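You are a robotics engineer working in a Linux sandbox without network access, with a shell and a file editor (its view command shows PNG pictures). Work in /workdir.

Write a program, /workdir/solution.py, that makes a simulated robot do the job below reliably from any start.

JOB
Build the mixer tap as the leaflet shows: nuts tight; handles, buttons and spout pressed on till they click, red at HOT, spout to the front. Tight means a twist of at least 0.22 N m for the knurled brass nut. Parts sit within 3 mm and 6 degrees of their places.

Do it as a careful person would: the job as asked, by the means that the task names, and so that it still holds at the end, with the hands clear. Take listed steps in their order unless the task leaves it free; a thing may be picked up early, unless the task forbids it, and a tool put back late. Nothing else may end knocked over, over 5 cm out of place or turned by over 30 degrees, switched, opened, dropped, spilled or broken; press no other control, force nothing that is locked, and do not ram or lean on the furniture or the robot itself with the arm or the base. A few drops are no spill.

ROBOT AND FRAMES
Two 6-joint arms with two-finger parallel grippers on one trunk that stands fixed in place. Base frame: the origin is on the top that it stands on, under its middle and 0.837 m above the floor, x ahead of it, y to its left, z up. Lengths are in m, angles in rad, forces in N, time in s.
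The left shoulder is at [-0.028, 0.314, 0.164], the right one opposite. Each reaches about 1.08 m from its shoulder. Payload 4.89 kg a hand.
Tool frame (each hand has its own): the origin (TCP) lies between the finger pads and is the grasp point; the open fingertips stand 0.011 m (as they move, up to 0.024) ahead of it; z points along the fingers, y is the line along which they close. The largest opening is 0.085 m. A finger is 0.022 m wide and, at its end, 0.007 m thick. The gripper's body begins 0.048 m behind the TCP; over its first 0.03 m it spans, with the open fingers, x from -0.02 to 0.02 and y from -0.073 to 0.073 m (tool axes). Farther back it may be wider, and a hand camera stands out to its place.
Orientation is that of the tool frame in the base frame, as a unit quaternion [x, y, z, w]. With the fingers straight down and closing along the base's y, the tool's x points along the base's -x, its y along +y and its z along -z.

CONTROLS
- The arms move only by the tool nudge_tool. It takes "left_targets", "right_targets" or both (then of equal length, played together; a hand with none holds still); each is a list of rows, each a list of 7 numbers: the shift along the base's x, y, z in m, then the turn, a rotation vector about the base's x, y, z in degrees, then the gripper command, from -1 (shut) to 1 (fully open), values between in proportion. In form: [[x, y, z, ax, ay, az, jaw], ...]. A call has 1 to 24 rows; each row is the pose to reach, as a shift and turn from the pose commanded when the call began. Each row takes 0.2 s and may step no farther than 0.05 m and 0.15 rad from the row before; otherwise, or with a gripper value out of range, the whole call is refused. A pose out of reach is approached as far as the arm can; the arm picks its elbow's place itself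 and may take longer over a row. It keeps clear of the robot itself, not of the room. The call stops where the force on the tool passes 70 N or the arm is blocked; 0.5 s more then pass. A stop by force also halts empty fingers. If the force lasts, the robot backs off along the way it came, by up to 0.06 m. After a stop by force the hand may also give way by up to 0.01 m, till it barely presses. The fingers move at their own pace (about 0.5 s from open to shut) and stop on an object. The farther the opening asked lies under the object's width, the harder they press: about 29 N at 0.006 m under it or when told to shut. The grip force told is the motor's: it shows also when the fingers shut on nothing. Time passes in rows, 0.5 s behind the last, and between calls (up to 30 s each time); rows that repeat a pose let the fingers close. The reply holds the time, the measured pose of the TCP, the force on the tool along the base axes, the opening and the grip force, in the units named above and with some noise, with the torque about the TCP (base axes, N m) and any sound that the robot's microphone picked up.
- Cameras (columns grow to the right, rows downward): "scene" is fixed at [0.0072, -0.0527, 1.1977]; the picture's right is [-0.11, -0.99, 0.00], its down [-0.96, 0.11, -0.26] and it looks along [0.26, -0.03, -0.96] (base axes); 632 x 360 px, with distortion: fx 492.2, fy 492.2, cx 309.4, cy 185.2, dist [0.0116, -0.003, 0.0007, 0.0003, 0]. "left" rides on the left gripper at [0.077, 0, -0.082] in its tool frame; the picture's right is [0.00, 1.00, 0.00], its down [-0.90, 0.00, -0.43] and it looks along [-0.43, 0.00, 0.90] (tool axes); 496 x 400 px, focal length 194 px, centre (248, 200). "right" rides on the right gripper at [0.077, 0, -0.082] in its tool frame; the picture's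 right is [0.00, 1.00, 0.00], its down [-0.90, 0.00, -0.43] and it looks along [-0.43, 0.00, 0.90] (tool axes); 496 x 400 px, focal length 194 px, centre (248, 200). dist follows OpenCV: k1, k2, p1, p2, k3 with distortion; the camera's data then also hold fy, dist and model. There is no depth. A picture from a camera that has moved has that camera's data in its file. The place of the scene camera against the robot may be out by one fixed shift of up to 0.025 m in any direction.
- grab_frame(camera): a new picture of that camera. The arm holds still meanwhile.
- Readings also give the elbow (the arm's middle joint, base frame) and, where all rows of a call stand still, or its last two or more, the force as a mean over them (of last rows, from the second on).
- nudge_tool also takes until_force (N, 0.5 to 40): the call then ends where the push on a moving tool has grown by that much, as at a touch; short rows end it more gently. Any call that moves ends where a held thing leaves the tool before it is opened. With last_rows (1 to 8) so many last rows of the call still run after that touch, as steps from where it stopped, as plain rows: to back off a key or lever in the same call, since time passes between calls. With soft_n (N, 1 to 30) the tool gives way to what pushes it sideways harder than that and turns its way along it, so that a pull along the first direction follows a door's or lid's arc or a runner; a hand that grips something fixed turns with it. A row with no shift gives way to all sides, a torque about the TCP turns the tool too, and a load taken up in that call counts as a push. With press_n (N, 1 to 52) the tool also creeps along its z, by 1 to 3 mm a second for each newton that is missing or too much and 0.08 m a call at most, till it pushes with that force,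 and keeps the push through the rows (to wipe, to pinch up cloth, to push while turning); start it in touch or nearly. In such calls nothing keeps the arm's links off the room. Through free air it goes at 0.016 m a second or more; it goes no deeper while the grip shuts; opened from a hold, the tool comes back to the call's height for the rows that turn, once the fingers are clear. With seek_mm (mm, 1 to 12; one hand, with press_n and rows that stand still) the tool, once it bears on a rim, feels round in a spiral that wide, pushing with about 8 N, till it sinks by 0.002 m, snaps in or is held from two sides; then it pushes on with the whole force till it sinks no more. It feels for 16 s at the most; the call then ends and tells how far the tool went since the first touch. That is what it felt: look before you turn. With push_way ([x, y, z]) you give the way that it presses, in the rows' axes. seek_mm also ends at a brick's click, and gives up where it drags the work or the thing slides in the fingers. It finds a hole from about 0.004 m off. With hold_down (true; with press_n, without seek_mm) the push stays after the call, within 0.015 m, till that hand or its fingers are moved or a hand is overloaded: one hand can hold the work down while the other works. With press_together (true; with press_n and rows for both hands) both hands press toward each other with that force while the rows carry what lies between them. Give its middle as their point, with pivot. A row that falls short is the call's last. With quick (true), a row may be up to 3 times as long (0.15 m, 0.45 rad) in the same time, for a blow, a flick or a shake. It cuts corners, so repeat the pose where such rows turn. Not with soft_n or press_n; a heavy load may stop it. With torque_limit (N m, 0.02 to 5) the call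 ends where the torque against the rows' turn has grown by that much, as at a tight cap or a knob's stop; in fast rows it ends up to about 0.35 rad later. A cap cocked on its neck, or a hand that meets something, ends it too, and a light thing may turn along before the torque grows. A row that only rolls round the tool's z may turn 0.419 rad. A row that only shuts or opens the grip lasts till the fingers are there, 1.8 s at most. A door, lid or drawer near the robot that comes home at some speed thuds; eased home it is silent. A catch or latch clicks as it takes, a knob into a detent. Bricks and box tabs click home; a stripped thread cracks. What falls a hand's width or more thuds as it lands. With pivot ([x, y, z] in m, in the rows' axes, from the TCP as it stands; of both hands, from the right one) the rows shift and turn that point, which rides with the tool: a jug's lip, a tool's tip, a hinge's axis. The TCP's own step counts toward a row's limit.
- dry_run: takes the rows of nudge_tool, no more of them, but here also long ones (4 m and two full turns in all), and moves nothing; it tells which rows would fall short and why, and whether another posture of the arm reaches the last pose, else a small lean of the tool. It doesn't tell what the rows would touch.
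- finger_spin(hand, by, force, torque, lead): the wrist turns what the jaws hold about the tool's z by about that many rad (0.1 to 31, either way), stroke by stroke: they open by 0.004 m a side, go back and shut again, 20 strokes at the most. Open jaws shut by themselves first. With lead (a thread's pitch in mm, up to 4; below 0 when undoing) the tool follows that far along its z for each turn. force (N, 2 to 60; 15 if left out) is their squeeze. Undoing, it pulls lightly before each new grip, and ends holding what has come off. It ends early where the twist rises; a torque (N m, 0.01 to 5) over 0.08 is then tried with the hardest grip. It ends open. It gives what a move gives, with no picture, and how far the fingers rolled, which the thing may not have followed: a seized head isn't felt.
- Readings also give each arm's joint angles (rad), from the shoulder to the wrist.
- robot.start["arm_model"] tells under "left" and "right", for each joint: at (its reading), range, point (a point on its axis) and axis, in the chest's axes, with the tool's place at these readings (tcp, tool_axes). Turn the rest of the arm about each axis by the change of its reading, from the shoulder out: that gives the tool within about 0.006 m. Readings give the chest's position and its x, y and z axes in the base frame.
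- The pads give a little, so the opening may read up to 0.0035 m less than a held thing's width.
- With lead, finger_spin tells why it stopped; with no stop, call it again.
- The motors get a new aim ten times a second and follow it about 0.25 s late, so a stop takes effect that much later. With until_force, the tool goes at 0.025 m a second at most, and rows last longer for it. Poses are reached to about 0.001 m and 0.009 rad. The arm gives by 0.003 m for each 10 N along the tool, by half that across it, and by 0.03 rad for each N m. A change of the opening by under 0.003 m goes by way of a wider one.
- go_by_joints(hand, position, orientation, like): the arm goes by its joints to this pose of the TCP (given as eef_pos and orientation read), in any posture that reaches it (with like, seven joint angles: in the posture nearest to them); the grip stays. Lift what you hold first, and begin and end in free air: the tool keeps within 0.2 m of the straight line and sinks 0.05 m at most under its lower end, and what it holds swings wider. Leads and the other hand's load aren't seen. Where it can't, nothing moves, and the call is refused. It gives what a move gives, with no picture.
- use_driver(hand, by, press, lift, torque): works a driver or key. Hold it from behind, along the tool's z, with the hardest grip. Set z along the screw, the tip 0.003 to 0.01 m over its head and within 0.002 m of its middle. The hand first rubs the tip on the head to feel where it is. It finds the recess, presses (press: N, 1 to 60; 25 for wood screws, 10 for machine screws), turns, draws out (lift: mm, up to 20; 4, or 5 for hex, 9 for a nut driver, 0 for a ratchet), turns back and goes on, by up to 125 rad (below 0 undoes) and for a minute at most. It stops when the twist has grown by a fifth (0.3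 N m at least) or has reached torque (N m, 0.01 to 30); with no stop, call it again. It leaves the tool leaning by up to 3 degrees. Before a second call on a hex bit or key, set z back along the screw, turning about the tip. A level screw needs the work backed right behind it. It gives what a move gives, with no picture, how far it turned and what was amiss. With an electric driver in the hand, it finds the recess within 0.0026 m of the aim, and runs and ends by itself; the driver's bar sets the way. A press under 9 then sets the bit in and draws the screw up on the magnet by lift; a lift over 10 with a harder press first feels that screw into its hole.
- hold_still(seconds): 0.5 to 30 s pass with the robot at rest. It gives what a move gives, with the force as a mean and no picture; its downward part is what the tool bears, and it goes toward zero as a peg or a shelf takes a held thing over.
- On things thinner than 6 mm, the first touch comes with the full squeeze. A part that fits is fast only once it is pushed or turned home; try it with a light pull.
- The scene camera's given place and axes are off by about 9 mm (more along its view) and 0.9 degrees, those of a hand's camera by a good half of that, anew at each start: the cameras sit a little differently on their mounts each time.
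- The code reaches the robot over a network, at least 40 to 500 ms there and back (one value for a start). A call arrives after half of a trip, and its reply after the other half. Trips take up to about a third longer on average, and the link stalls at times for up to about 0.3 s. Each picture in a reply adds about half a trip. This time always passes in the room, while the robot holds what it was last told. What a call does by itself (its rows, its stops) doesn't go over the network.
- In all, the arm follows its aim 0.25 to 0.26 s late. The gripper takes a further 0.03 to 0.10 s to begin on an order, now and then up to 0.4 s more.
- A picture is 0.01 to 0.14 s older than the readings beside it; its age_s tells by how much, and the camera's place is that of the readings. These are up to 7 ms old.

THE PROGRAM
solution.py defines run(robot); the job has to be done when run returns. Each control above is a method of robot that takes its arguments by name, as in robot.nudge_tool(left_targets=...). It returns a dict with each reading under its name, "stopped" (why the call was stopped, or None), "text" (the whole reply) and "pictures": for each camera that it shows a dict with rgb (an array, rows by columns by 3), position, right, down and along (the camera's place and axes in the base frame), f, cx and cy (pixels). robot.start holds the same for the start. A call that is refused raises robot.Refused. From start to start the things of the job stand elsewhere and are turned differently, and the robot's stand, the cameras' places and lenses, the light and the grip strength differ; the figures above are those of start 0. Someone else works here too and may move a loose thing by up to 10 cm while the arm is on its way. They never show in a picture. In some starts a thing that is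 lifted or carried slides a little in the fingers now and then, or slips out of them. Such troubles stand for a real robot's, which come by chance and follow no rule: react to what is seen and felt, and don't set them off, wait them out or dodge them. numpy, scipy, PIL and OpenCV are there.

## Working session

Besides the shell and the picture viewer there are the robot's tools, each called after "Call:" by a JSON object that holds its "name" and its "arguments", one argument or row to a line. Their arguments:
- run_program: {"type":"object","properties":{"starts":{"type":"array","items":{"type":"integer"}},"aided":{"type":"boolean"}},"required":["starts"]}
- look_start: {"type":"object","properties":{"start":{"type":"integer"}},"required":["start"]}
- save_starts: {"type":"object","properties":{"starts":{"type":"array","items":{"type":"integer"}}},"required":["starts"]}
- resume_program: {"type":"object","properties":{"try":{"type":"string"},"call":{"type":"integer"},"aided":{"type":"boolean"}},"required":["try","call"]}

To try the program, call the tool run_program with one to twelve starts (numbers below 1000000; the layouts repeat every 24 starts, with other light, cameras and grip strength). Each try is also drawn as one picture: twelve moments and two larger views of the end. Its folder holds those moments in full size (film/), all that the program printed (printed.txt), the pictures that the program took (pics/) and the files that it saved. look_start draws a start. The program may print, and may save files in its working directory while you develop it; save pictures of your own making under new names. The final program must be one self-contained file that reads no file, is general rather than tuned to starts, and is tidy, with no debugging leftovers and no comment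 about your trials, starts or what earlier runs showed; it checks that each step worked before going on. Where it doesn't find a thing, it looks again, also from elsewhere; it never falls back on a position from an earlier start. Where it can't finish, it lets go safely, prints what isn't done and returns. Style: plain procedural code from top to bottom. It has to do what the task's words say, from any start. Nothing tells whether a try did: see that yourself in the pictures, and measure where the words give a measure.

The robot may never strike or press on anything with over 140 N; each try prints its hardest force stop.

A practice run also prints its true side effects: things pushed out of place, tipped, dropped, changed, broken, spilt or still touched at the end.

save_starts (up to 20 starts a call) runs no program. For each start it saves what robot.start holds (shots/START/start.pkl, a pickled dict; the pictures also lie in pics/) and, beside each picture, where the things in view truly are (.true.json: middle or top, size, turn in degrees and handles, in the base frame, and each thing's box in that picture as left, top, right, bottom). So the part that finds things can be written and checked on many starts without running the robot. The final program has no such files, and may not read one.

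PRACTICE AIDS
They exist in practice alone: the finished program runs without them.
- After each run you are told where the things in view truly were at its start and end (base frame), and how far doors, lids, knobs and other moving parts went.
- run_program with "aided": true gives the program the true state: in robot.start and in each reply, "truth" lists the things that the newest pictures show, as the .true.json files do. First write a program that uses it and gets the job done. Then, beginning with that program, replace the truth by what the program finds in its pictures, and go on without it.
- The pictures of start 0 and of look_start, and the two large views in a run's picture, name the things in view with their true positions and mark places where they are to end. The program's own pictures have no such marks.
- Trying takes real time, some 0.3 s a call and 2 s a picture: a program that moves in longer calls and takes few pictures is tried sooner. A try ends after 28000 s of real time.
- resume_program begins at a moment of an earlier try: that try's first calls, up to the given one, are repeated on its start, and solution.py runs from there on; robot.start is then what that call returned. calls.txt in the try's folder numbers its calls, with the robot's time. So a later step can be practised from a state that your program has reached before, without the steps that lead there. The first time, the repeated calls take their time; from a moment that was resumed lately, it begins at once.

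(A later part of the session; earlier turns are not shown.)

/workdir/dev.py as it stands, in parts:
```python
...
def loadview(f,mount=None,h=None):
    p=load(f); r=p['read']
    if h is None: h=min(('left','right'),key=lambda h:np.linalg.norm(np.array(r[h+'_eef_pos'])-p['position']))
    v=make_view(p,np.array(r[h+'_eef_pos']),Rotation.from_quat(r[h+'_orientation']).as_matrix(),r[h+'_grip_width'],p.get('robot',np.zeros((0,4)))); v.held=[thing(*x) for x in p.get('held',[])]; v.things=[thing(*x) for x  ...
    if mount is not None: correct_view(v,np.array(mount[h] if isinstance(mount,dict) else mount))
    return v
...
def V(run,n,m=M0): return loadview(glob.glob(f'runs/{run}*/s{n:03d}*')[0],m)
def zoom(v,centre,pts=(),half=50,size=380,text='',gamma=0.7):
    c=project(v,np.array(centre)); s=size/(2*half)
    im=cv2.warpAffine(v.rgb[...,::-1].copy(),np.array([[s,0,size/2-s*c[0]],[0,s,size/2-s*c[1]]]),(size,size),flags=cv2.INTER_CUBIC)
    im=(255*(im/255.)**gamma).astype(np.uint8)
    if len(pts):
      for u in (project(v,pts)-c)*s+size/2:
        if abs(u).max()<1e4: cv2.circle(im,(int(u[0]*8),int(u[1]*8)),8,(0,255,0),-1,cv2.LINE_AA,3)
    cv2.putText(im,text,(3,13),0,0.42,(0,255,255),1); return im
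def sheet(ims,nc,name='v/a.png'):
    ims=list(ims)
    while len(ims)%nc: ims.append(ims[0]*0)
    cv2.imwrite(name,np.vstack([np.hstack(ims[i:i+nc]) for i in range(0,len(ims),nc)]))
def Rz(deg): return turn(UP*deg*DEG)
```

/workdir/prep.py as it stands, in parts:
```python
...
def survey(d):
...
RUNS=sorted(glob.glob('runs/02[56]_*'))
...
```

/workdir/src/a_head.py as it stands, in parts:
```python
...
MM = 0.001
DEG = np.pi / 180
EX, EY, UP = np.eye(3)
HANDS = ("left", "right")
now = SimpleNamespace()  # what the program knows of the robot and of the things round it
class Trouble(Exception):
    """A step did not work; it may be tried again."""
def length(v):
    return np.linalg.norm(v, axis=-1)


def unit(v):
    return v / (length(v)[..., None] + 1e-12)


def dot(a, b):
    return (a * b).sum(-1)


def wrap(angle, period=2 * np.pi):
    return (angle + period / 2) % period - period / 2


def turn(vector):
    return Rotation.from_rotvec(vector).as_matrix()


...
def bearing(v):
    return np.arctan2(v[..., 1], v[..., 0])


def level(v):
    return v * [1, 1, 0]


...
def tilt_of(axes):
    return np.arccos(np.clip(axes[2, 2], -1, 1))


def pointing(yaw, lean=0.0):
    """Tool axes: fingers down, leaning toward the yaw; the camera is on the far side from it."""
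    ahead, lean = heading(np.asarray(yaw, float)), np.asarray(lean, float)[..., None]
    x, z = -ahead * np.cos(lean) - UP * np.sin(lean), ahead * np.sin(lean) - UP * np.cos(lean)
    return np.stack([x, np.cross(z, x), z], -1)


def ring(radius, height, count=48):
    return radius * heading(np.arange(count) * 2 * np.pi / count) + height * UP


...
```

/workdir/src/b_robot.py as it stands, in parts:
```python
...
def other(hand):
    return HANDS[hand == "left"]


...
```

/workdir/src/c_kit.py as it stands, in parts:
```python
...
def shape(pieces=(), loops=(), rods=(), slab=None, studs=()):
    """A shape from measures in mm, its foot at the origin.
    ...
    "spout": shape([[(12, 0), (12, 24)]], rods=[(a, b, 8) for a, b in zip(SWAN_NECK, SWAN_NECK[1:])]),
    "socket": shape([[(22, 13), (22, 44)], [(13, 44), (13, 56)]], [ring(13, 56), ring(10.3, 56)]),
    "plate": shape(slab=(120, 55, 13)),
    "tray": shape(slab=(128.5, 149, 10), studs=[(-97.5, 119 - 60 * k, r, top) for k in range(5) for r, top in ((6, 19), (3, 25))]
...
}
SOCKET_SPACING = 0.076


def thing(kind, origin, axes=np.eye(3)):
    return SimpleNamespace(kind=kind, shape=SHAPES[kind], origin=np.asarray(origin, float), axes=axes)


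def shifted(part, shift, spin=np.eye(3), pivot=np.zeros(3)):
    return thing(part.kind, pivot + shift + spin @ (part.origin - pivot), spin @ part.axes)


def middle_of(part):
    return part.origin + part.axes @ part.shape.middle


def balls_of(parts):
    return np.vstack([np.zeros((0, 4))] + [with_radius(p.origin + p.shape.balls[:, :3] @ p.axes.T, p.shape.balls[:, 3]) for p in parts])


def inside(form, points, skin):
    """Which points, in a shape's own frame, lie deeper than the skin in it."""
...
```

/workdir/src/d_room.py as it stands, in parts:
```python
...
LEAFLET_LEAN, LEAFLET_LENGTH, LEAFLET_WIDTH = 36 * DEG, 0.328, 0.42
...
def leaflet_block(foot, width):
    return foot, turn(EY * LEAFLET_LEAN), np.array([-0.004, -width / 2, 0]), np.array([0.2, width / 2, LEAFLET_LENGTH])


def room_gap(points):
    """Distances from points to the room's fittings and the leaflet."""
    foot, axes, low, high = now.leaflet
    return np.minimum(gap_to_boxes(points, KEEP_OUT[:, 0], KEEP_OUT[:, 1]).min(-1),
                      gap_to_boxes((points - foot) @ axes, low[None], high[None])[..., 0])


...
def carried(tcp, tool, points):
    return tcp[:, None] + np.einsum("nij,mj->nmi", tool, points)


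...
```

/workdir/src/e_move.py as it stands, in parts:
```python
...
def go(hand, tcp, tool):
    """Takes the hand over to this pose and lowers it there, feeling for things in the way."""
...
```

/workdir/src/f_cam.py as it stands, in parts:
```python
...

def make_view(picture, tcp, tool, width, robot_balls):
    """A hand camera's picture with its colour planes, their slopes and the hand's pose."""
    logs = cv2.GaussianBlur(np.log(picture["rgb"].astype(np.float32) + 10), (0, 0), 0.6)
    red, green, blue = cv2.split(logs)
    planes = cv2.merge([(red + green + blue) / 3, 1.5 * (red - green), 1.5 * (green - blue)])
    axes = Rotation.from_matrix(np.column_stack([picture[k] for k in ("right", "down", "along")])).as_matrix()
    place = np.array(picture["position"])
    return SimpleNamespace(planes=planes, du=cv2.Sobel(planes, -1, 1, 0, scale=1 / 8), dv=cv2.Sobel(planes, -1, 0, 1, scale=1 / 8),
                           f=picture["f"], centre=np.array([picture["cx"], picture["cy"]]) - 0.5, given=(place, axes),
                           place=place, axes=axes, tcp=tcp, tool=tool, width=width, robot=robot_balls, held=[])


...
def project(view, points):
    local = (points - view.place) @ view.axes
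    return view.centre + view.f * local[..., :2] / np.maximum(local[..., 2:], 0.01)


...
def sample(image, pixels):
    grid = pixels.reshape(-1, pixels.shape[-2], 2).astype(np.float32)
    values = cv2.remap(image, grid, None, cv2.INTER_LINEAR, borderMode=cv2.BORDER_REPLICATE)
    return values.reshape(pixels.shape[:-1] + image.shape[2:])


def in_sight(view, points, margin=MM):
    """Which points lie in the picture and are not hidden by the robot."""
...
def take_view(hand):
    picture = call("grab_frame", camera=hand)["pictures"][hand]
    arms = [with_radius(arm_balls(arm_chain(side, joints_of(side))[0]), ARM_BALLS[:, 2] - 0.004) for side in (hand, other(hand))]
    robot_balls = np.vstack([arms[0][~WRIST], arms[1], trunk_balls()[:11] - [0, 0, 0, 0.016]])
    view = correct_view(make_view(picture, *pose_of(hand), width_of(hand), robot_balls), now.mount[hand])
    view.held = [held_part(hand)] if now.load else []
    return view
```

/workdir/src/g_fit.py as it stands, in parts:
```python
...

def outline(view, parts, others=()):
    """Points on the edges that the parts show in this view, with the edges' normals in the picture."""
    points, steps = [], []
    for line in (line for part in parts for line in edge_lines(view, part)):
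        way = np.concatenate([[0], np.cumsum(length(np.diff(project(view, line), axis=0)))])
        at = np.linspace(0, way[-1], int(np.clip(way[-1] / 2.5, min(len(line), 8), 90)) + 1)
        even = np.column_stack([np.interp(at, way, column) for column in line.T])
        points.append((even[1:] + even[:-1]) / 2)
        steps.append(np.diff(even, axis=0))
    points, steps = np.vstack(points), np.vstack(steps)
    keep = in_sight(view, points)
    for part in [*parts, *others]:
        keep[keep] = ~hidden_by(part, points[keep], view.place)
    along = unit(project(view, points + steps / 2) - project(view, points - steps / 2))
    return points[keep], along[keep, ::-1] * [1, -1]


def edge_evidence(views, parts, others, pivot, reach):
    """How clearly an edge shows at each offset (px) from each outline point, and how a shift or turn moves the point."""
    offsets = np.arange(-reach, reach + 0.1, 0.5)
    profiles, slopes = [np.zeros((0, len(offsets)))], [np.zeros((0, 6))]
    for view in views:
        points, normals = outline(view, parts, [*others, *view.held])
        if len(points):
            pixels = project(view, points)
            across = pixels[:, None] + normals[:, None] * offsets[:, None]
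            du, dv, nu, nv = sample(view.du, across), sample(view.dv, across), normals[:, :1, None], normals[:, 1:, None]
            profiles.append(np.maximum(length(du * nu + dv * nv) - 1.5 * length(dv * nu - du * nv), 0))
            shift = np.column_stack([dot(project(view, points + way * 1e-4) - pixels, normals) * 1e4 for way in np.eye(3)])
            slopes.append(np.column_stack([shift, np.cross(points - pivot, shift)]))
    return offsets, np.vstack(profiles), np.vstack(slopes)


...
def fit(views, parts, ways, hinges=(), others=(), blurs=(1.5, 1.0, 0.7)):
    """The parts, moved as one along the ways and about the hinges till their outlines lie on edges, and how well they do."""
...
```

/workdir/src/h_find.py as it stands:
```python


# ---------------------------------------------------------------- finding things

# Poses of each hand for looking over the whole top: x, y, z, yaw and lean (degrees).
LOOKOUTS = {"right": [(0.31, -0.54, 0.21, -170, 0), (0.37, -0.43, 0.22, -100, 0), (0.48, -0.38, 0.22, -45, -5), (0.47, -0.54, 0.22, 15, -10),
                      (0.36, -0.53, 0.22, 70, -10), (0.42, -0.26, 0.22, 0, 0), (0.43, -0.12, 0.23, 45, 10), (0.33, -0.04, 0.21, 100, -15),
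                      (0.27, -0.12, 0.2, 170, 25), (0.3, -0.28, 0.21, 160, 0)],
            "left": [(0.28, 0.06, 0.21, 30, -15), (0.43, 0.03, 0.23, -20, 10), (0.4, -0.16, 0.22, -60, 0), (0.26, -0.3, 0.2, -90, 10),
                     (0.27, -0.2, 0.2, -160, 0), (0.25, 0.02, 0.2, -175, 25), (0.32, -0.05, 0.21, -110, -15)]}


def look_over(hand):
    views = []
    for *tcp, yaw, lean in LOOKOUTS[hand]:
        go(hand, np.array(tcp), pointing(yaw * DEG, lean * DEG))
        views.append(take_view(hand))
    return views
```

```bash
cd /workdir; cat > t7.py <<'E'
from prep import *
import collections
PT={'seal':ring(.0065,.003,12),'red button':ring(.004,.005,8),'blue button':ring(.004,.005,8),'nut':ring(.014,.0075,16),'cartridge':np.array([[0,0,z] for z in(-.018,-.014,-.008,-.003,.01)]),'collar':ring(.011,.005,12),'cover':ring(.014,.012,12),'spring':np.array([[0,0,z] for z in(-.02,-.01,0,.01,.02)]),'riser':np.array([[0,0,z] for z in(-.02,0,.02,.04)]),'plate':np.array([[0,0,0.]])}
for d in RUNS[::2]:
    vs,out,T=survey(d); C=collections.defaultdict(list)
    for h in HANDS:
      C=collections.defaultdict(list)
      for v in vs:
        if v.hand!=h: continue
        def add(k,P):
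            ok=in_sight(v,P)&(length(P-v.place)<.45)
            if ok.any(): C[k]+=list(sample(v.planes,project(v,P[ok])[None])[0])
        for t in T:
            if t['kind'] in PT and t['tilt']==0:
                if t['kind']=='plate': add('plate',np.array(t['centre'])*[1,1,0]+np.array([[x,.04,.013] for x in np.linspace(-.1,.1,9)])@Rz(t['yaw']).T)
                else: add(t['kind'],PT[t['kind']]+t['centre'])
                if t['kind']=='riser': add('tray',np.array(t['centre'])*[1,1,0]+np.array([[x,y,.01] for x in(-.03,-.1,-.16) for y in(0,.05,.1,-.1)]))
        add('counter',np.array([[x,y,0] for x in np.arange(.1,.55,.02) for y in np.arange(-.2,.05,.02)]))
      ref=np.median(C['counter'],0)
      print(d[9:],h[0],'ref',ref,*[k[:4]+str(np.median(C[k],0)-ref) for k in ('seal','red button','nut','cartridge','collar','cover','spring','plate','tray','blue button') if C[k]])
E
python3 t7.py | sed 's/  */ /g; s/\[ /[/g; s/0\././g'
```

```text
start240 l ref [4.99 .09 .21] seal[-.6 1.06 .17] red [-.51 1.59 -.06] nut[-.79 .33 1.22] cart[-.73 .4 1.55] coll[-.7 -.01 -.01] cove[-.28 -. .03] spri[-.4 -.08 -.15] plat[-.56 -.08 -.15] tray[-.52 -.39 -.59]
start240 r ref [4.98 .12 .22] seal[-.4 1.08 .3 ] red [-.41 1.71 .03] nut[-.5 .3 1.3] cart[-.88 .39 1.44] coll[-.72 -.03 -.07] cove[-.2 -. .03] spri[-.14 -.03 -. ] plat[-.76 -.07 -.11] tray[-.41 -.36 -.56]
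start241 l ref [5.08 .06 .1 ] seal[-.59 1.04 .13] red [-.66 1.83 -.12] nut[-.78 .3 1.17] cart[-.78 .39 1.42] cove[-.28 -.01 -.01] plat[-.89 -.08 -.14] tray[-.57 -.39 -.59]
start241 r ref [4.98 .02 .07] seal[-.74 1.08 .27] red [-.67 1.89 .02] nut[-.67 .32 1.29] cart[-.81 .38 1.42] coll[-1.36 -.02 -.03] cove[-.35 -.01 . ] plat[-.82 -.09 -.16] tray[-.51 -.34 -.55]
start245 l ref [4.99 .11 .19] seal[-.55 1.05 .21] red [-.37 1.42 -.02] nut[-.28 .28 1.3 ] cart[-.66 .41 1.5 ] coll[-1.04 -.01 -.03] cove[-.26 -. .04] spri[-.33 .01 .04] plat[-.78 -.08 -.16] tray[-.53 -.39 -.59]
start245 r ref [4.94 .11 .12] seal[-.41 1.04 .24] red [-.57 1.88 .04] nut[-.71 .34 1.32] cart[-.94 .41 1.48] coll[-1.09 -. -.04] cove[-.29 -. .03] spri[-.58 .01 .02] plat[-.79 -.09 -.17] tray[-.46 -.36 -.56]
start248 l ref [4.92 .15 .28] seal[-.62 1.09 .24] red [-.78 1.96 .07] nut[-.77 .33 1.4 ] cart[-.86 .41 1.59] coll[-1.04 -.11 -.25] cove[-.39 . .02] plat[-.85 -.06 -.15] tray[-.61 -.39 -.6 ]
start248 r ref [4.9 .18 .29] seal[-.49 1.1 .29] red [-.82 1.86 .09] nut[-.27 .29 1.32] cart[-.93 .41 1.49] coll[-.86 -.07 -.17] cove[-.45 . .02] spri[-.84 .02 .11] plat[-.93 -.06 -.14] tray[-.52 -.35 -.56]
start252 l ref [4.84 .13 .2 ] seal[-.55 1.09 .14] red [-.35 1.45 -.08] nut[-.72 .33 1.19] cart[-.85 .38 1.47] coll[-1.02 -. -.03] cove[-.33 -.01 .01] plat[-.7 -.08 -.15] tray[-.53 -.39 -.6 ]
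start252 r ref [5.08 .1 .16] seal[-.41 1.08 .27] red [-.6 1.87 .03] nut[-.77 .33 1.23] cart[-.97 .38 1.42] coll[-1.4 -.02 -.06] cove[-.3 . .02] plat[-.78 -.08 -.16] tray[-.47 -.35 -.55]
start255 l ref [4.96 .15 .2 ] seal[-.48 1.01 .09] red [-.54 1.76 -.08] nut[-.81 .34 1.26] cart[-.77 .39 1.56] cove[-.38 -.01 . ] spri[-.13 -.05 -.03] plat[-.7 -.08 -.15] tray[-.54 -.42 -.62]
start255 r ref [5. .04 .15] seal[-.49 1.08 .3 ] red [-.6 1.25 -.06] nut[-.76 .33 1.33] cart[-1.21 .41 1.58] cove[-.43 -.01 .01] spri[-.88 -.01 .09] plat[-.71 -.08 -.15] tray[-.53 -.35 -.55]
start260 l ref [4.78 .12 .25] seal[-.5 1.02 .1 ] red [-.67 1.86 -.07] nut[-.6 .32 1.24] cart[-.86 .38 1.34] coll[-.78 -.11 -.24] cove[-.18 -.01 -.01] plat[-.51 -.09 -.16] tray[-.51 -.37 -.59]
start260 r ref [4.73 .1 .25] seal[-.63 1.03 .2 ] red [-.6 1.91 .02] nut[-.49 .32 1.36] cart[-1.13 .39 1.41] coll[-.42 -.07 -.17] cove[-.27 -.01 -. ] spri[-.89 .03 .17] plat[-.67 -.08 -.15] tray[-.5 -.34 -.56]
```

```bash
cd /workdir && cat > t8.py <<'E'
from prep import *
COL={'orange':((-.5,1.05,.2),(.6,.3,.3)),'brass':((-.7,.35,1.35),(.9,.25,.5)),'black':((-1.4,-.05,-.1),(.45,.2,.3)),'blue':((-.7,-.9,-1.5),(.7,.5,.5))}
G=np.array([[[x,y,0] for y in np.arange(0.25,-0.70,-0.003)] for x in np.arange(0.66,0.06,-0.003)])
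rows=[]
for d in [RUNS[i] for i in eval(sys.argv[1])]:
    vs,out,T=survey(d)
    t=time.time()
    W=[in_sight(v,G[::4,::4]+0.01*UP,0.004)*np.clip(1-(length(G[::4,::4]-v.place)/0.55)**2,0,1) for v in vs]
    W=[cv2.resize(w,G.shape[1::-1],interpolation=cv2.INTER_LINEAR) for w in W]
    for h in HANDS:
        ref=np.median(np.vstack([sample(v.planes,project(v,G))[w>0.3] for v,w in zip(vs,W) if v.hand==h]),0)
        for v in vs:
            if v.hand==h: v.planes=v.planes-ref
    print(ref,time.time()-t)
    def ortho(f,z): return sum(sample(f(v),project(v,G+z*UP))*w for v,w in zip(vs,W))/(sum(W)+0.2)
    ims=[]
    rgb=sum(sample(v.rgb.astype(np.float32),project(v,G+0.01*UP))*w[...,None] for v,w in zip(vs,W))/(sum(W)[...,None]+1e-3); ims.append(np.clip(rgb[...,::-1]*1.3,0,255).astype(np.uint8))
    m={k:np.max([ortho(lambda v:np.exp(-.5*(((v.planes-np.float32(mu))/np.float32(sg))**2).sum(-1)),z) for z in(.008,.016,.024)],0) for k,(mu,sg) in COL.items()}
    ims.append((255*np.clip(np.stack([m['blue'],m['brass'],m['orange']],-1)*1.3,0,1)).astype(np.uint8))
    ims.append(cv2.cvtColor((255*np.clip(m['black']*1.3,0,1)).astype(np.uint8),8))
    def busy(v):
        g=cv2.GaussianBlur(v.planes[...,0],(0,0),0.8); e=np.hypot(cv2.Sobel(g,-1,1,0,scale=1/8),cv2.Sobel(g,-1,0,1,scale=1/8)); e=cv2.GaussianBlur(e,(0,0),2.5); return e/(e+0.05)
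    e=np.max([ortho(busy,z) for z in(.012,.03)],0)
    ims.append(cv2.cvtColor((255*np.clip(e*1.6,0,1)).astype(np.uint8),8))
    rows+=[cv2.resize(i,None,fx=1.5,fy=1.5) for i in ims]
sheet(rows,4)
E
python3 t8.py "[2,8,9,11]"
```

```text
[4.57 0.01 0.06] 0.48244738578796387
[4.74 0.1  0.16] 0.46462225914001465
[4.75 0.   0.1 ] 0.4872276782989502
[4.74 0.1  0.18] 0.47078490257263184
```

View /workdir/v/a.png

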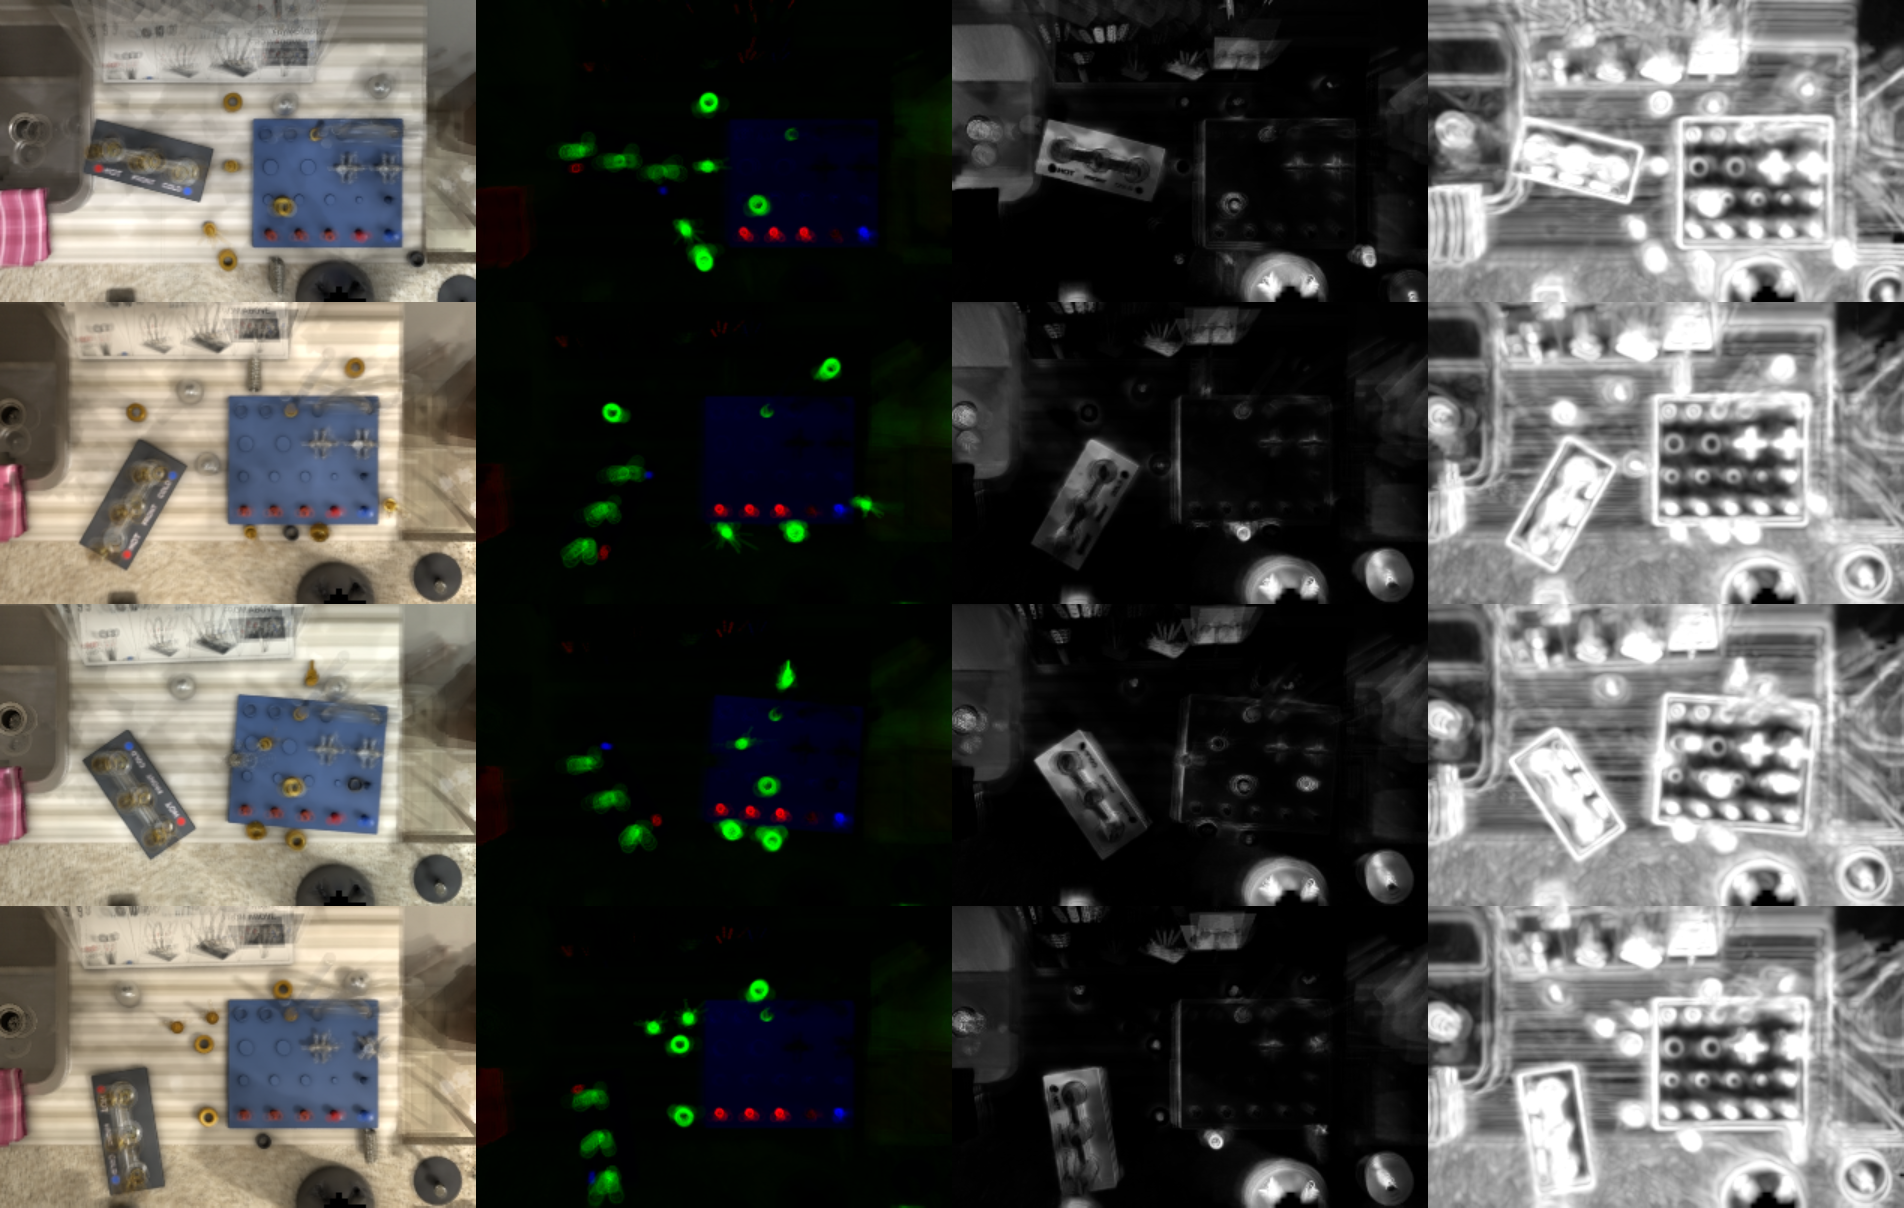

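```bash
cd /workdir && python3 - <<'E'
s=open('src/h_find.py').read()
head=s[:s.index('def look_over')]
new=head+'''CELLS = np.array([[(x, y, 0.0) for y in np.arange(-0.72, 0.27, 0.003)] for x in np.arange(0.05, 0.68, 0.003)])

# Colours against the counter's (brightness, red over green, green over blue) and how far they stray.
BRASS, CHROME = ((-0.7, 0.35, 1.35), (0.9, 0.25, 0.5)), ((-0.4, -0.05, -0.05), (0.9, 0.3, 0.45))
COLOURS = {"seal": ((-0.5, 1.05, 0.2), (0.6, 0.3, 0.3)), "red button": ((-0.6, 1.75, 0), (0.7, 0.4, 0.3)),
           "blue button": ((-0.7, -0.9, -1.4), (0.7, 0.45, 0.4)), "nut": BRASS, "cartridge": BRASS,
           "collar": ((-1.4, -0.05, -0.1), (0.55, 0.2, 0.3)), "tray": ((-0.5, -0.37, -0.58), (0.7, 0.15, 0.2)),
           "plate": ((-0.8, -0.08, -0.15), (0.4, 0.12, 0.15)), "red dot": ((-0.2, 1.15, -0.1), (0.7, 0.45, 0.3))}

# For each kind of part: how many there are and how it may rest, as tilt (degrees) and the headings to try; likeliest first.
RESTS = {"seal": (3, [(0, 1), (90, 6)]), "red button": (1, [(0, 1), (180, 1), (90, 12)]),
         "blue button": (1, [(0, 1), (180, 1), (90, 12)]), "nut": (3, [(0, 1), (25, 8), (180, 1), (90, 12)]),
         "cartridge": (2, [(0, 1), (101, 24), (78, 24)]), "collar": (1, [(0, 1), (25, 8), (90, 6)]),
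         "riser": (1, [(0, 1), (93, 48)]), "spout": (1, [(0, 48), (90, 48), (-90, 48)]),
         "handle": (2, [(0, 24), (35, 24), (160, 24)]), "cover": (2, [(0, 1), (25, 8), (180, 1), (105, 12)]),
         "spring": (1, [(0, 1), (90, 12)])}


def look_over(hand):
    views = []
    for *tcp, yaw, lean in LOOKOUTS[hand]:
        go(hand, np.array(tcp), pointing(yaw * DEG, lean * DEG))
        views.append(take_view(hand))
    return views


def of_kind(kind):
    return [part for part in now.things if part.kind == kind]


def likeness(view, colours, kind):
    mean, stray = np.float32(COLOURS.get(kind, CHROME))
    return np.exp(-0.5 * (((colours - now.tint[view.hand] - mean) / stray) ** 2).sum(-1))


def worth(view, points):
    """How much a view tells about these places."""
    return in_sight(view, points, 0.003) * np.clip(1 - (length(points - view.place) / 0.6) ** 2, 0, 1)


def cell_worth(view):
    if view.cells is None:
        view.cells = cv2.resize(worth(view, CELLS[::4, ::4] + 0.015 * UP), CELLS.shape[1::-1])
    return view.cells


def best_views(views, place, count=6):
    worths = [worth(view, place[None])[0] for view in views]
    return [views[k] for k in np.argsort(worths)[::-1][:count] if worths[k] > 0]


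def counter_tint(views):
    return np.median(np.vstack([sample(view.planes, project(view, CELLS))[(cell_worth(view) > 0.5) & (CELLS[..., 0] < 0.5)]
                                for view in views]), 0)


def colour_map(views, kind, height):
    """For each cell, how much of this colour the views see at that height over it."""
    total = sum(cell_worth(view) * likeness(view, sample(view.planes, project(view, CELLS + height * UP)), kind) for view in views)
    return total / (sum(cell_worth(view) for view in views) + 0.15)


def at_cells(image, points):
    return sample(image.astype(np.float32), (points[..., 1::-1] - CELLS[0, 0, 1::-1]) / 0.003)


def peaks(image, count, apart=0.02):
    rows, columns = np.nonzero((image == maximum_filter(image, int(apart / 0.003) * 2 + 1)) & (image > 0))
    order = np.argsort(-image[rows, columns])[:count]
    return list(zip(rows[order], columns[order]))


def find_leaflet(points):
    """The block behind the leaflet's face, from the points matched on it."""
    face = points[(points[:, 0] > 0.42) & (points[:, 2] > 0.012)]
    feet = face[:, 0] - face[:, 2] * np.tan(LEAFLET_LEAN)
    if len(face) < 20:
        return now.leaflet
    foot = feet[(abs(feet[:, None] - feet) < 0.003).sum(1).argmax()]
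    low, high = np.percentile(face[abs(feet - foot) < 0.004, 1], [1, 99])
    return leaflet_block(np.array([foot, (low + high) / 2, 0]), 2 * LEAFLET_WIDTH - min(high - low + 0.03, LEAFLET_WIDTH))


def find_tray(views):
    blue = cv2.morphologyEx(np.uint8(colour_map(views, "tray", 0.01) > 0.35), cv2.MORPH_OPEN, np.ones((3, 3)))
    count, labels, sizes, _ = cv2.connectedComponentsWithStats(blue)
    if count < 2:
        raise Trouble("the tray is not to be seen")
    centre, (wide, long), angle = cv2.minAreaRect(np.float32(CELLS[labels == 1 + sizes[1:, 4].argmax()][:, :2]))
    tray = thing("tray", [*centre, 0], turn(UP * wrap((angle + 90 * (wide > long)) * DEG, np.pi)))
    (tray,), score = fit(views, [tray], [EX, EY], [UP], blurs=(4, 2, 1))
    if score < 0.3:
        raise Trouble("the tray is not to be seen")
    return tray


def body_at(centre, axes):
    return [thing("plate", centre, axes)] + [thing("socket", centre + axes[:, 0] * k * SOCKET_SPACING, axes) for k in (-1, 0, 1)]


def find_body(views):
    """The plate, its x from HOT to COLD, and the three sockets; found by the plate's dark face and its two dots."""
    red, blue, dark = (colour_map(views, kind, 0.013) for kind in ("red dot", "blue button", "plate"))
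    face = np.array([(x, y, 0) for x in np.linspace(-0.11, 0.11, 12) for y in (-0.05, 0.046)])
    spins = turn(np.arange(0, 360, 1.5)[:, None] * DEG * UP)
    guesses = []
    for cell in peaks(cv2.GaussianBlur(red, (0, 0), 1.5), 10):
        centres = CELLS[cell] - spins @ RED_DOT
        scores = at_cells(dark, carried(centres, spins, face)).mean(1) * at_cells(blue, carried(centres, spins, ring(0.004, 0, 5) + BLUE_DOT)).mean(1)
        guesses.append((scores.max(), centres[scores.argmax()], spins[scores.argmax()]))
    score, centre, axes = max(guesses, key=lambda guess: guess[0], default=(0, None, None))
    if score > 0.05:
        body, score = fit(best_views(views, centre, 8), body_at(centre, axes), [EX, EY], [UP], blurs=(3, 1.5, 1, 0.7))
    if score < 0.3:
        raise Trouble("the mixer body is not to be seen")
    return body


def ground_height(points):
    heights = np.zeros(points.shape[:-1])
    for slab in of_kind("tray") + of_kind("plate"):
        heights[(abs((points - slab.origin) @ slab.axes)[..., :2] < slab.shape.slab[:2]).all(-1)] = slab.shape.slab[2]
    return heights


def edge_maps(view):
    """For twelve directions, how much clearer than usual thereabouts an edge lies at or beside each pixel."""
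    if view.edges is None:
        uu, uv, vv = dot(view.du, view.du), dot(view.du, view.dv), dot(view.dv, view.dv)
        maps = []
        for c, s, _ in np.float32(ring(1, 0, 24)[:12]):
            across = np.maximum(c * c * uu + 2 * c * s * uv + s * s * vv, 0)
            edge = np.maximum(np.sqrt(across) - 1.5 * np.sqrt(np.maximum(uu + vv - across, 0)), 0)
            maps.append(cv2.dilate(edge / (edge + 0.05), np.ones((3, 3))))
        view.edges = np.int8(100 * (np.array(maps) - 0.6 * cv2.GaussianBlur(np.mean(maps, 0), (0, 0), 4)))
    return view.edges


def edge_map(views, part, where, heights):
    """For the cells where it may be, how well the part's outline lies on edges with its middle over the cell."""
    total, weight = np.zeros(where.shape), np.full(where.shape, 0.3)
    rows, columns = np.nonzero(where)
    tiles = rows // 40 * 100 + columns // 40
    for tile in np.unique(tiles):
        cells = rows[tiles == tile], columns[tiles == tile]
        places = CELLS[cells] + heights[cells][:, None] * UP
        centre = places.mean(0)
        for view in sorted(views, key=lambda view: -cell_worth(view)[cells].mean())[:5]:
            points, normals = outline(view, [shifted(part, centre - level(middle_of(part)))], unhindered=True)
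            pick = np.linspace(0, len(points) - 1, min(len(points), 48)).astype(int)
            local = np.float32((points[pick] - centre) @ view.axes) + np.float32((places - view.place) @ view.axes)[:, None]
            u, v = (np.rint(view.centre[k] + view.f * local[..., k] / np.maximum(local[..., 2], 0.01)).astype(int) for k in (0, 1))
            maps, bins = edge_maps(view), np.rint(bearing(normals[pick]) / np.pi * 12).astype(int) % 12
            total[cells] += cell_worth(view)[cells] * maps[bins, np.clip(v, 0, maps.shape[1] - 1), np.clip(u, 0, maps.shape[2] - 1)].mean(1)
            weight[cells] += cell_worth(view)[cells]
    return total / weight / 100


def resting(kind, tilt, yaw):
    """A part at rest on the counter with this tilt; a tilted handle leans on two of its arms."""
    axes = turn(UP * yaw) @ turn(EX * tilt) @ turn(UP * np.pi / 4 * (kind == "handle"))
    balls = balls_of([thing(kind, np.zeros(3), axes)])
    return thing(kind, -UP * (balls[:, 2] - balls[:, 3]).min(), axes)


def colour_match(views, part):
    points = balls_of([part])[:, :3]
    seen = [likeness(view, sample(view.planes, project(view, points)[None])[0], part.kind)[in_sight(view, points)] for view in views]
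    return np.concatenate(seen + [[0]]).mean()


def is_round(part):
    return not part.shape.rods


def measure(views, part, others, blurs=(2, 1.5, 1, 0.7)):
    """A loose part's pose by the views and how well that fits them; upright and on its support where that fits as well."""
    spins = [] if is_round(part) else [part.axes[:, 2]]
    (part,), score = fit(views, [part], [EX, EY, UP], [*part.axes.T[:2], *spins], others, blurs)
    if tilt_of(part.axes) < 14 * DEG:
        axes = turn(UP * bearing(part.axes[:, 0])) if spins else np.eye(3)
        origin = middle_of(part) - axes @ part.shape.middle
        levels = ground_height(origin[None])[0] + np.array([0, 0.003, 0.009] if ground_height(origin[None])[0] else [0])
        origin[2] = levels[abs(levels - origin[2]).argmin()]
        (upright,), upright_score = fit(views, [thing(part.kind, origin, axes)], [EX, EY], [UP] * len(spins), others, blurs[-2:])
        if upright_score > score - 0.025:
            part, score = upright, upright_score
    return part, score


def overlap(part, others):
    """Whether the part would reach into any of the others."""
    points = balls_of([part])[:, :3]
    points = np.vstack([points, (points + middle_of(part)) / 2])
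    return any(inside(other.shape, (points - other.origin) @ other.axes, 0.0015).mean() > 0.04 for other in others)


def find_parts(views, kind, count, near=None):
    """Up to so many parts of this kind that are not yet known, perhaps only near a place."""
    heights = ground_height(CELLS)
    where = (sum(cell_worth(view) for view in views) > 0.3) & (room_gap(CELLS + 0.01 * UP) > 0)
    if near is not None:
        where &= length(level(CELLS - near)) < 0.16
    if kind in COLOURS:
        colour = np.max([colour_map(views, kind, height) for height in (0.008, 0.017, 0.026)], 0)
        where &= maximum_filter(colour, 5) > 0.3
    if kind in ("seal", "red button", "blue button"):
        heights = heights * 1.6
    found = []
    for tilt, headings in RESTS[kind][1]:
        yaws = np.arange(headings) * 2 * np.pi / headings
        if tilt == 0 and kind == "handle":
            yaws = yaws[:headings // 4]
        if tilt == 0 and kind == "spout":
            yaws = [bearing(-of_kind("tray")[0].axes[:, 1])]
        poses = [resting(kind, tilt * DEG, yaw) for yaw in yaws]
        maps = np.array([edge_map(views, pose, where, heights) for pose in poses])
        for cell in peaks(maps.max(0), count + 3, 0.015):
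            pose = poses[maps[:, cell[0], cell[1]].argmax()]
            guess = shifted(pose, CELLS[cell] + heights[cell] * UP - level(middle_of(pose)))
            if not overlap(guess, now.things):
                near_views = best_views(views, middle_of(guess))
                part, score = measure(near_views, guess, now.things)
                found.append((score, colour_match(near_views, part), maps.max(0)[cell], tilt, part))
        yield found
'''
open('src/h_find.py','w').write(new)
s=open('src/f_cam.py').read()
s=s.replace("def make_view(picture, tcp,","def make_view(hand, picture, tcp,").replace("robot=robot_balls, held=[])","robot=robot_balls, hand=hand,\n                           held=[], cells=None, edges=None)").replace("make_view(picture, *pose_of","make_view(hand, picture, *pose_of")
open('src/f_cam.py','w').write(s)
s=open('src/g_fit.py').read()
s=s.replace("def outline(view, parts, others=()):","def outline(view, parts, others=(), unhindered=False):").replace("keep = in_sight(view, points)\n","keep = np.ones(len(points), bool) if unhindered else in_sight(view, points)\n")
s=s.replace("""    offsets = np.arange(-reach, reach + 0.1, 0.5)
""","""    offsets = np.arange(-reach, reach + 0.1, 0.5)
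    others = [part for part in others if length(middle_of(part) - pivot) < parts[0].shape.size + part.shape.size + 0.06]
""")
open('src/g_fit.py','w').write(s)
s=open('src/c_kit.py').read()
s=s.replace("SOCKET_SPACING = 0.076\n","SOCKET_SPACING, RED_DOT, BLUE_DOT = 0.076, np.array([-0.1, -0.038, 0]), np.array([0.1, -0.038, 0])\n")
open('src/c_kit.py','w').write(s)
E
sed -i 's/v=make_view(p,/v=make_view(h,p,/' dev.py
cat > t9.py <<'E'
from prep import *
ims=[]
for d in RUNS[:2]:
    vs,out,T=survey(d); t=[t for t in T if t['kind']=='plate'][0]
    body,s=fit(best_views(vs,np.array(t['centre']),8),body_at(level(np.array(t['centre'])),Rz(t['yaw'])),[EX,EY,UP],[UP],blurs=(3,1.5,1,.7)); print(body[0].origin/MM,s)
    p=body[0]; G=np.array([[[x,y,0.013] for x in np.arange(-.13,.13,.00025)] for y in np.arange(.06,-.06,-.00025)])@p.axes.T+level(p.origin)
    v=max(vs,key=lambda v:worth(v,G[::20,::20]).mean()); im=sample(v.rgb,project(v,G))[...,::-1].copy()
    for x in range(-120,121,10): cv2.line(im,(4*(x+130),380),(4*(x+130),386),(0,255,0))
    for y in range(-50,51,10): cv2.line(im,(100,4*(60-y)),(106,4*(60-y)),(0,255,0))
    ims.append(im[:480,:1040])
    for z in (12,13,14):
        print(z,fit(best_views(vs,p.origin,8),[thing('plate',level(p.origin)+UP*(z-13)*MM,p.axes)],[EX,EY],[UP])[1])
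sheet(ims,1)
E
python3 t9.py
```

```text
[263.75 -43.01  -0.67] 0.7148549950561556
12 0.7411530437908525
13 0.7385458462588872
14 0.7254395660535933
[422.78 -60.52  -2.14] 0.6771129566729738
12 0.7555717314658233
13 0.7486734908938927
14 0.7355997433029294
```

View /workdir/v/a.png

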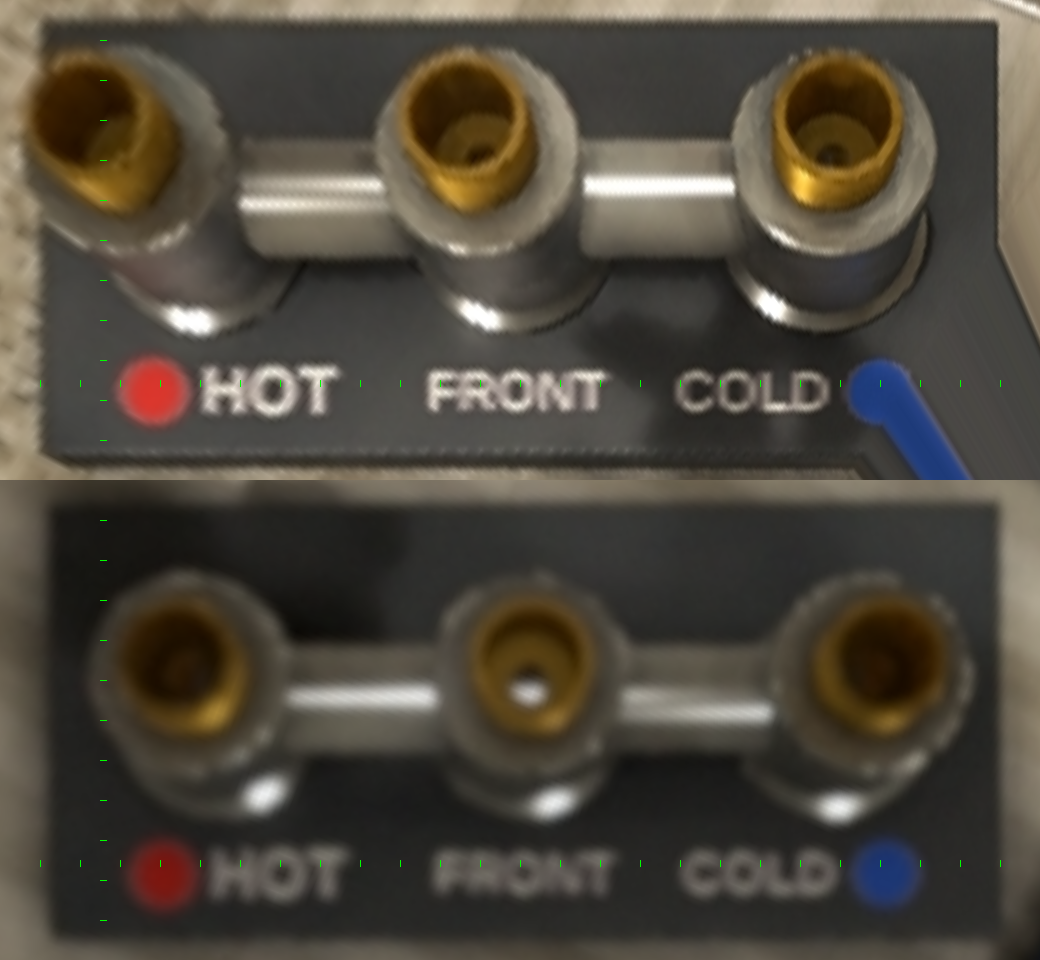

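```bash
cd /workdir && cat > t10.py <<'E'
from prep import *
def ringmap(views,parts,R,Z):
    out=np.zeros((len(Z),len(R)))
    for p in parts:
      for v in views:
        P=p.origin+(R[None,:,None,None]*ring(1,0,24)+Z[:,None,None,None]*UP); T=np.cross(UP,ring(1,0,24))
        px=project(v,P); al=unit(project(v,P+T*1e-4)-px); n=al[...,::-1]*[1,-1]
        du,dv=sample(v.du,px),sample(v.dv,px); e=np.maximum(length(du*n[...,:1]+dv*n[...,1:])-1.5*length(dv*n[...,:1]-du*n[...,1:]),0)
        out+=(e/(e+0.1)).mean(-1)*in_sight(v,middle_of(p)[None])[0]
    return out
if __name__=='__main__':
  R=np.arange(0.5,30,.25)*MM; Z=np.arange(62,5,-.25)*MM; tot=0
  for d in RUNS[:12]:
    vs,out,T=survey(d); t=[t for t in T if t['kind']=='plate'][0]
    near=best_views(vs,np.array(t['centre']),7)
    body,s=fit(near,body_at(level(np.array(t['centre'])),Rz(t['yaw'])),[EX,EY],[UP],blurs=(3,1.5,1,.7))
    tot=tot+ringmap(near,body[1:],R,Z)
    e=[(fit(near,[b],[EX,EY])[0][0].origin-body[0].origin)@body[0].axes/MM for b in body[1:]]; print(d[9:],(body[0].origin-t['centre'])[:2]/MM,np.array(e)[:,:2].ravel())
  pk=(tot==maximum_filter(tot,7))&(tot>0.45*tot.max())
  for i,j in zip(*np.nonzero(pk)): print('r %.2f z %.2f  %.2f'%(R[j]/MM,Z[i]/MM,tot[i,j]/tot.max()))
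  cv2.imwrite('v/a.png',cv2.resize((255*tot/tot.max()).astype(np.uint8),None,fx=3,fy=3))
E
python3 t10.py
```

```text
start240 [ 0.77 -0.95] [-75.73   0.11   0.06   0.08  76.01   0.11]
start247 [-0.73 -0.  ] [-75.61   0.13   0.09   0.02  75.79  -0.38]
start241 [-0.66  0.84] [-76.27   0.05   0.14   0.14  76.44   0.26]
start242 [-0.36 -0.04] [-75.74   0.06  -0.43  -0.2   76.01  -0.08]
start245 [0.86 0.33] [-76.07  -0.22   0.06  -0.08  76.02  -0.13]
start246 [ 0.22 -0.71] [-76.65  -0.57   0.08   0.15  76.44   0.06]
start248 [-0.19  0.62] [-76.31   0.34   0.05   0.06  75.97   0.29]
start250 [-0.26 -0.63] [-75.36   0.39   0.01  -0.26  76.11  -0.07]
start252 [ 0.15 -0.34] [-76.4    0.01  -0.09   0.05  76.16  -0.15]
start253 [-0.24  0.1 ] [-76.06   0.13   0.13  -0.03  75.89   0.28]
start255 [ 1.12 -0.58] [-75.81  -0.09  -0.26   0.08  75.03   0.18]
start256 [-0.13 -0.23] [-75.94   0.08   0.     0.    76.23   0.28]
r 11.00 z 57.00  1.00
r 14.00 z 50.75  0.93
r 22.00 z 45.50  0.70
r 4.50 z 42.25  0.50
```

```bash
cd /workdir && python3 - <<'E'
s=open('src/c_kit.py').read()
s=s.replace("np.array([-0.1, -0.038, 0]), np.array([0.1, -0.038, 0])","np.array([-0.09, -0.038, 0]), np.array([0.09, -0.038, 0])").replace("slab=(120, 55, 13)","slab=(120, 55, 12), loops=[ring(8.5, 12) + [x, -38, 0] for x in (-90, 90)]")
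s=s.replace("[[(22, 13), (22, 44)], [(13, 44), (13, 56)]]","[[(25, 12), (25, 14.5), (22, 16)], [(22, 16), (22, 44)], [(13, 44), (13, 56)]]")
open('src/c_kit.py','w').write(s)
E
ls runs/012_start0 | grep over | tr '\n' ' '; cat > t11.py <<'E'
from dev import *
vs=[V('010',1),V('010',2),V('009_start0',5),V('009_start0',13)]
body,s=fit(vs,body_at(np.array([.263,-.043,0]),Rz(22.3)),[EX,EY,UP],[UP]); print(body[0].origin/MM,s)
ims=[]
for v,k in zip([vs[0],vs[0],vs[1],vs[1],vs[2],vs[3]],[2,1,2,1,2,2]):
    m=middle_of(body[k]); ims.append(zoom(v,m,outline(v,body)[0],half=0.038*v.f/((m-v.place)@v.axes[:,2]),size=560))
sheet(ims,3)
E
python3 t11.py
```

```text
s003_over.pkl s008_over.pkl s013_over.pkl s018_over.pkl s023_over.pkl s028_over.pkl [262.76 -42.38   0.46] 0.6615087877876881
```

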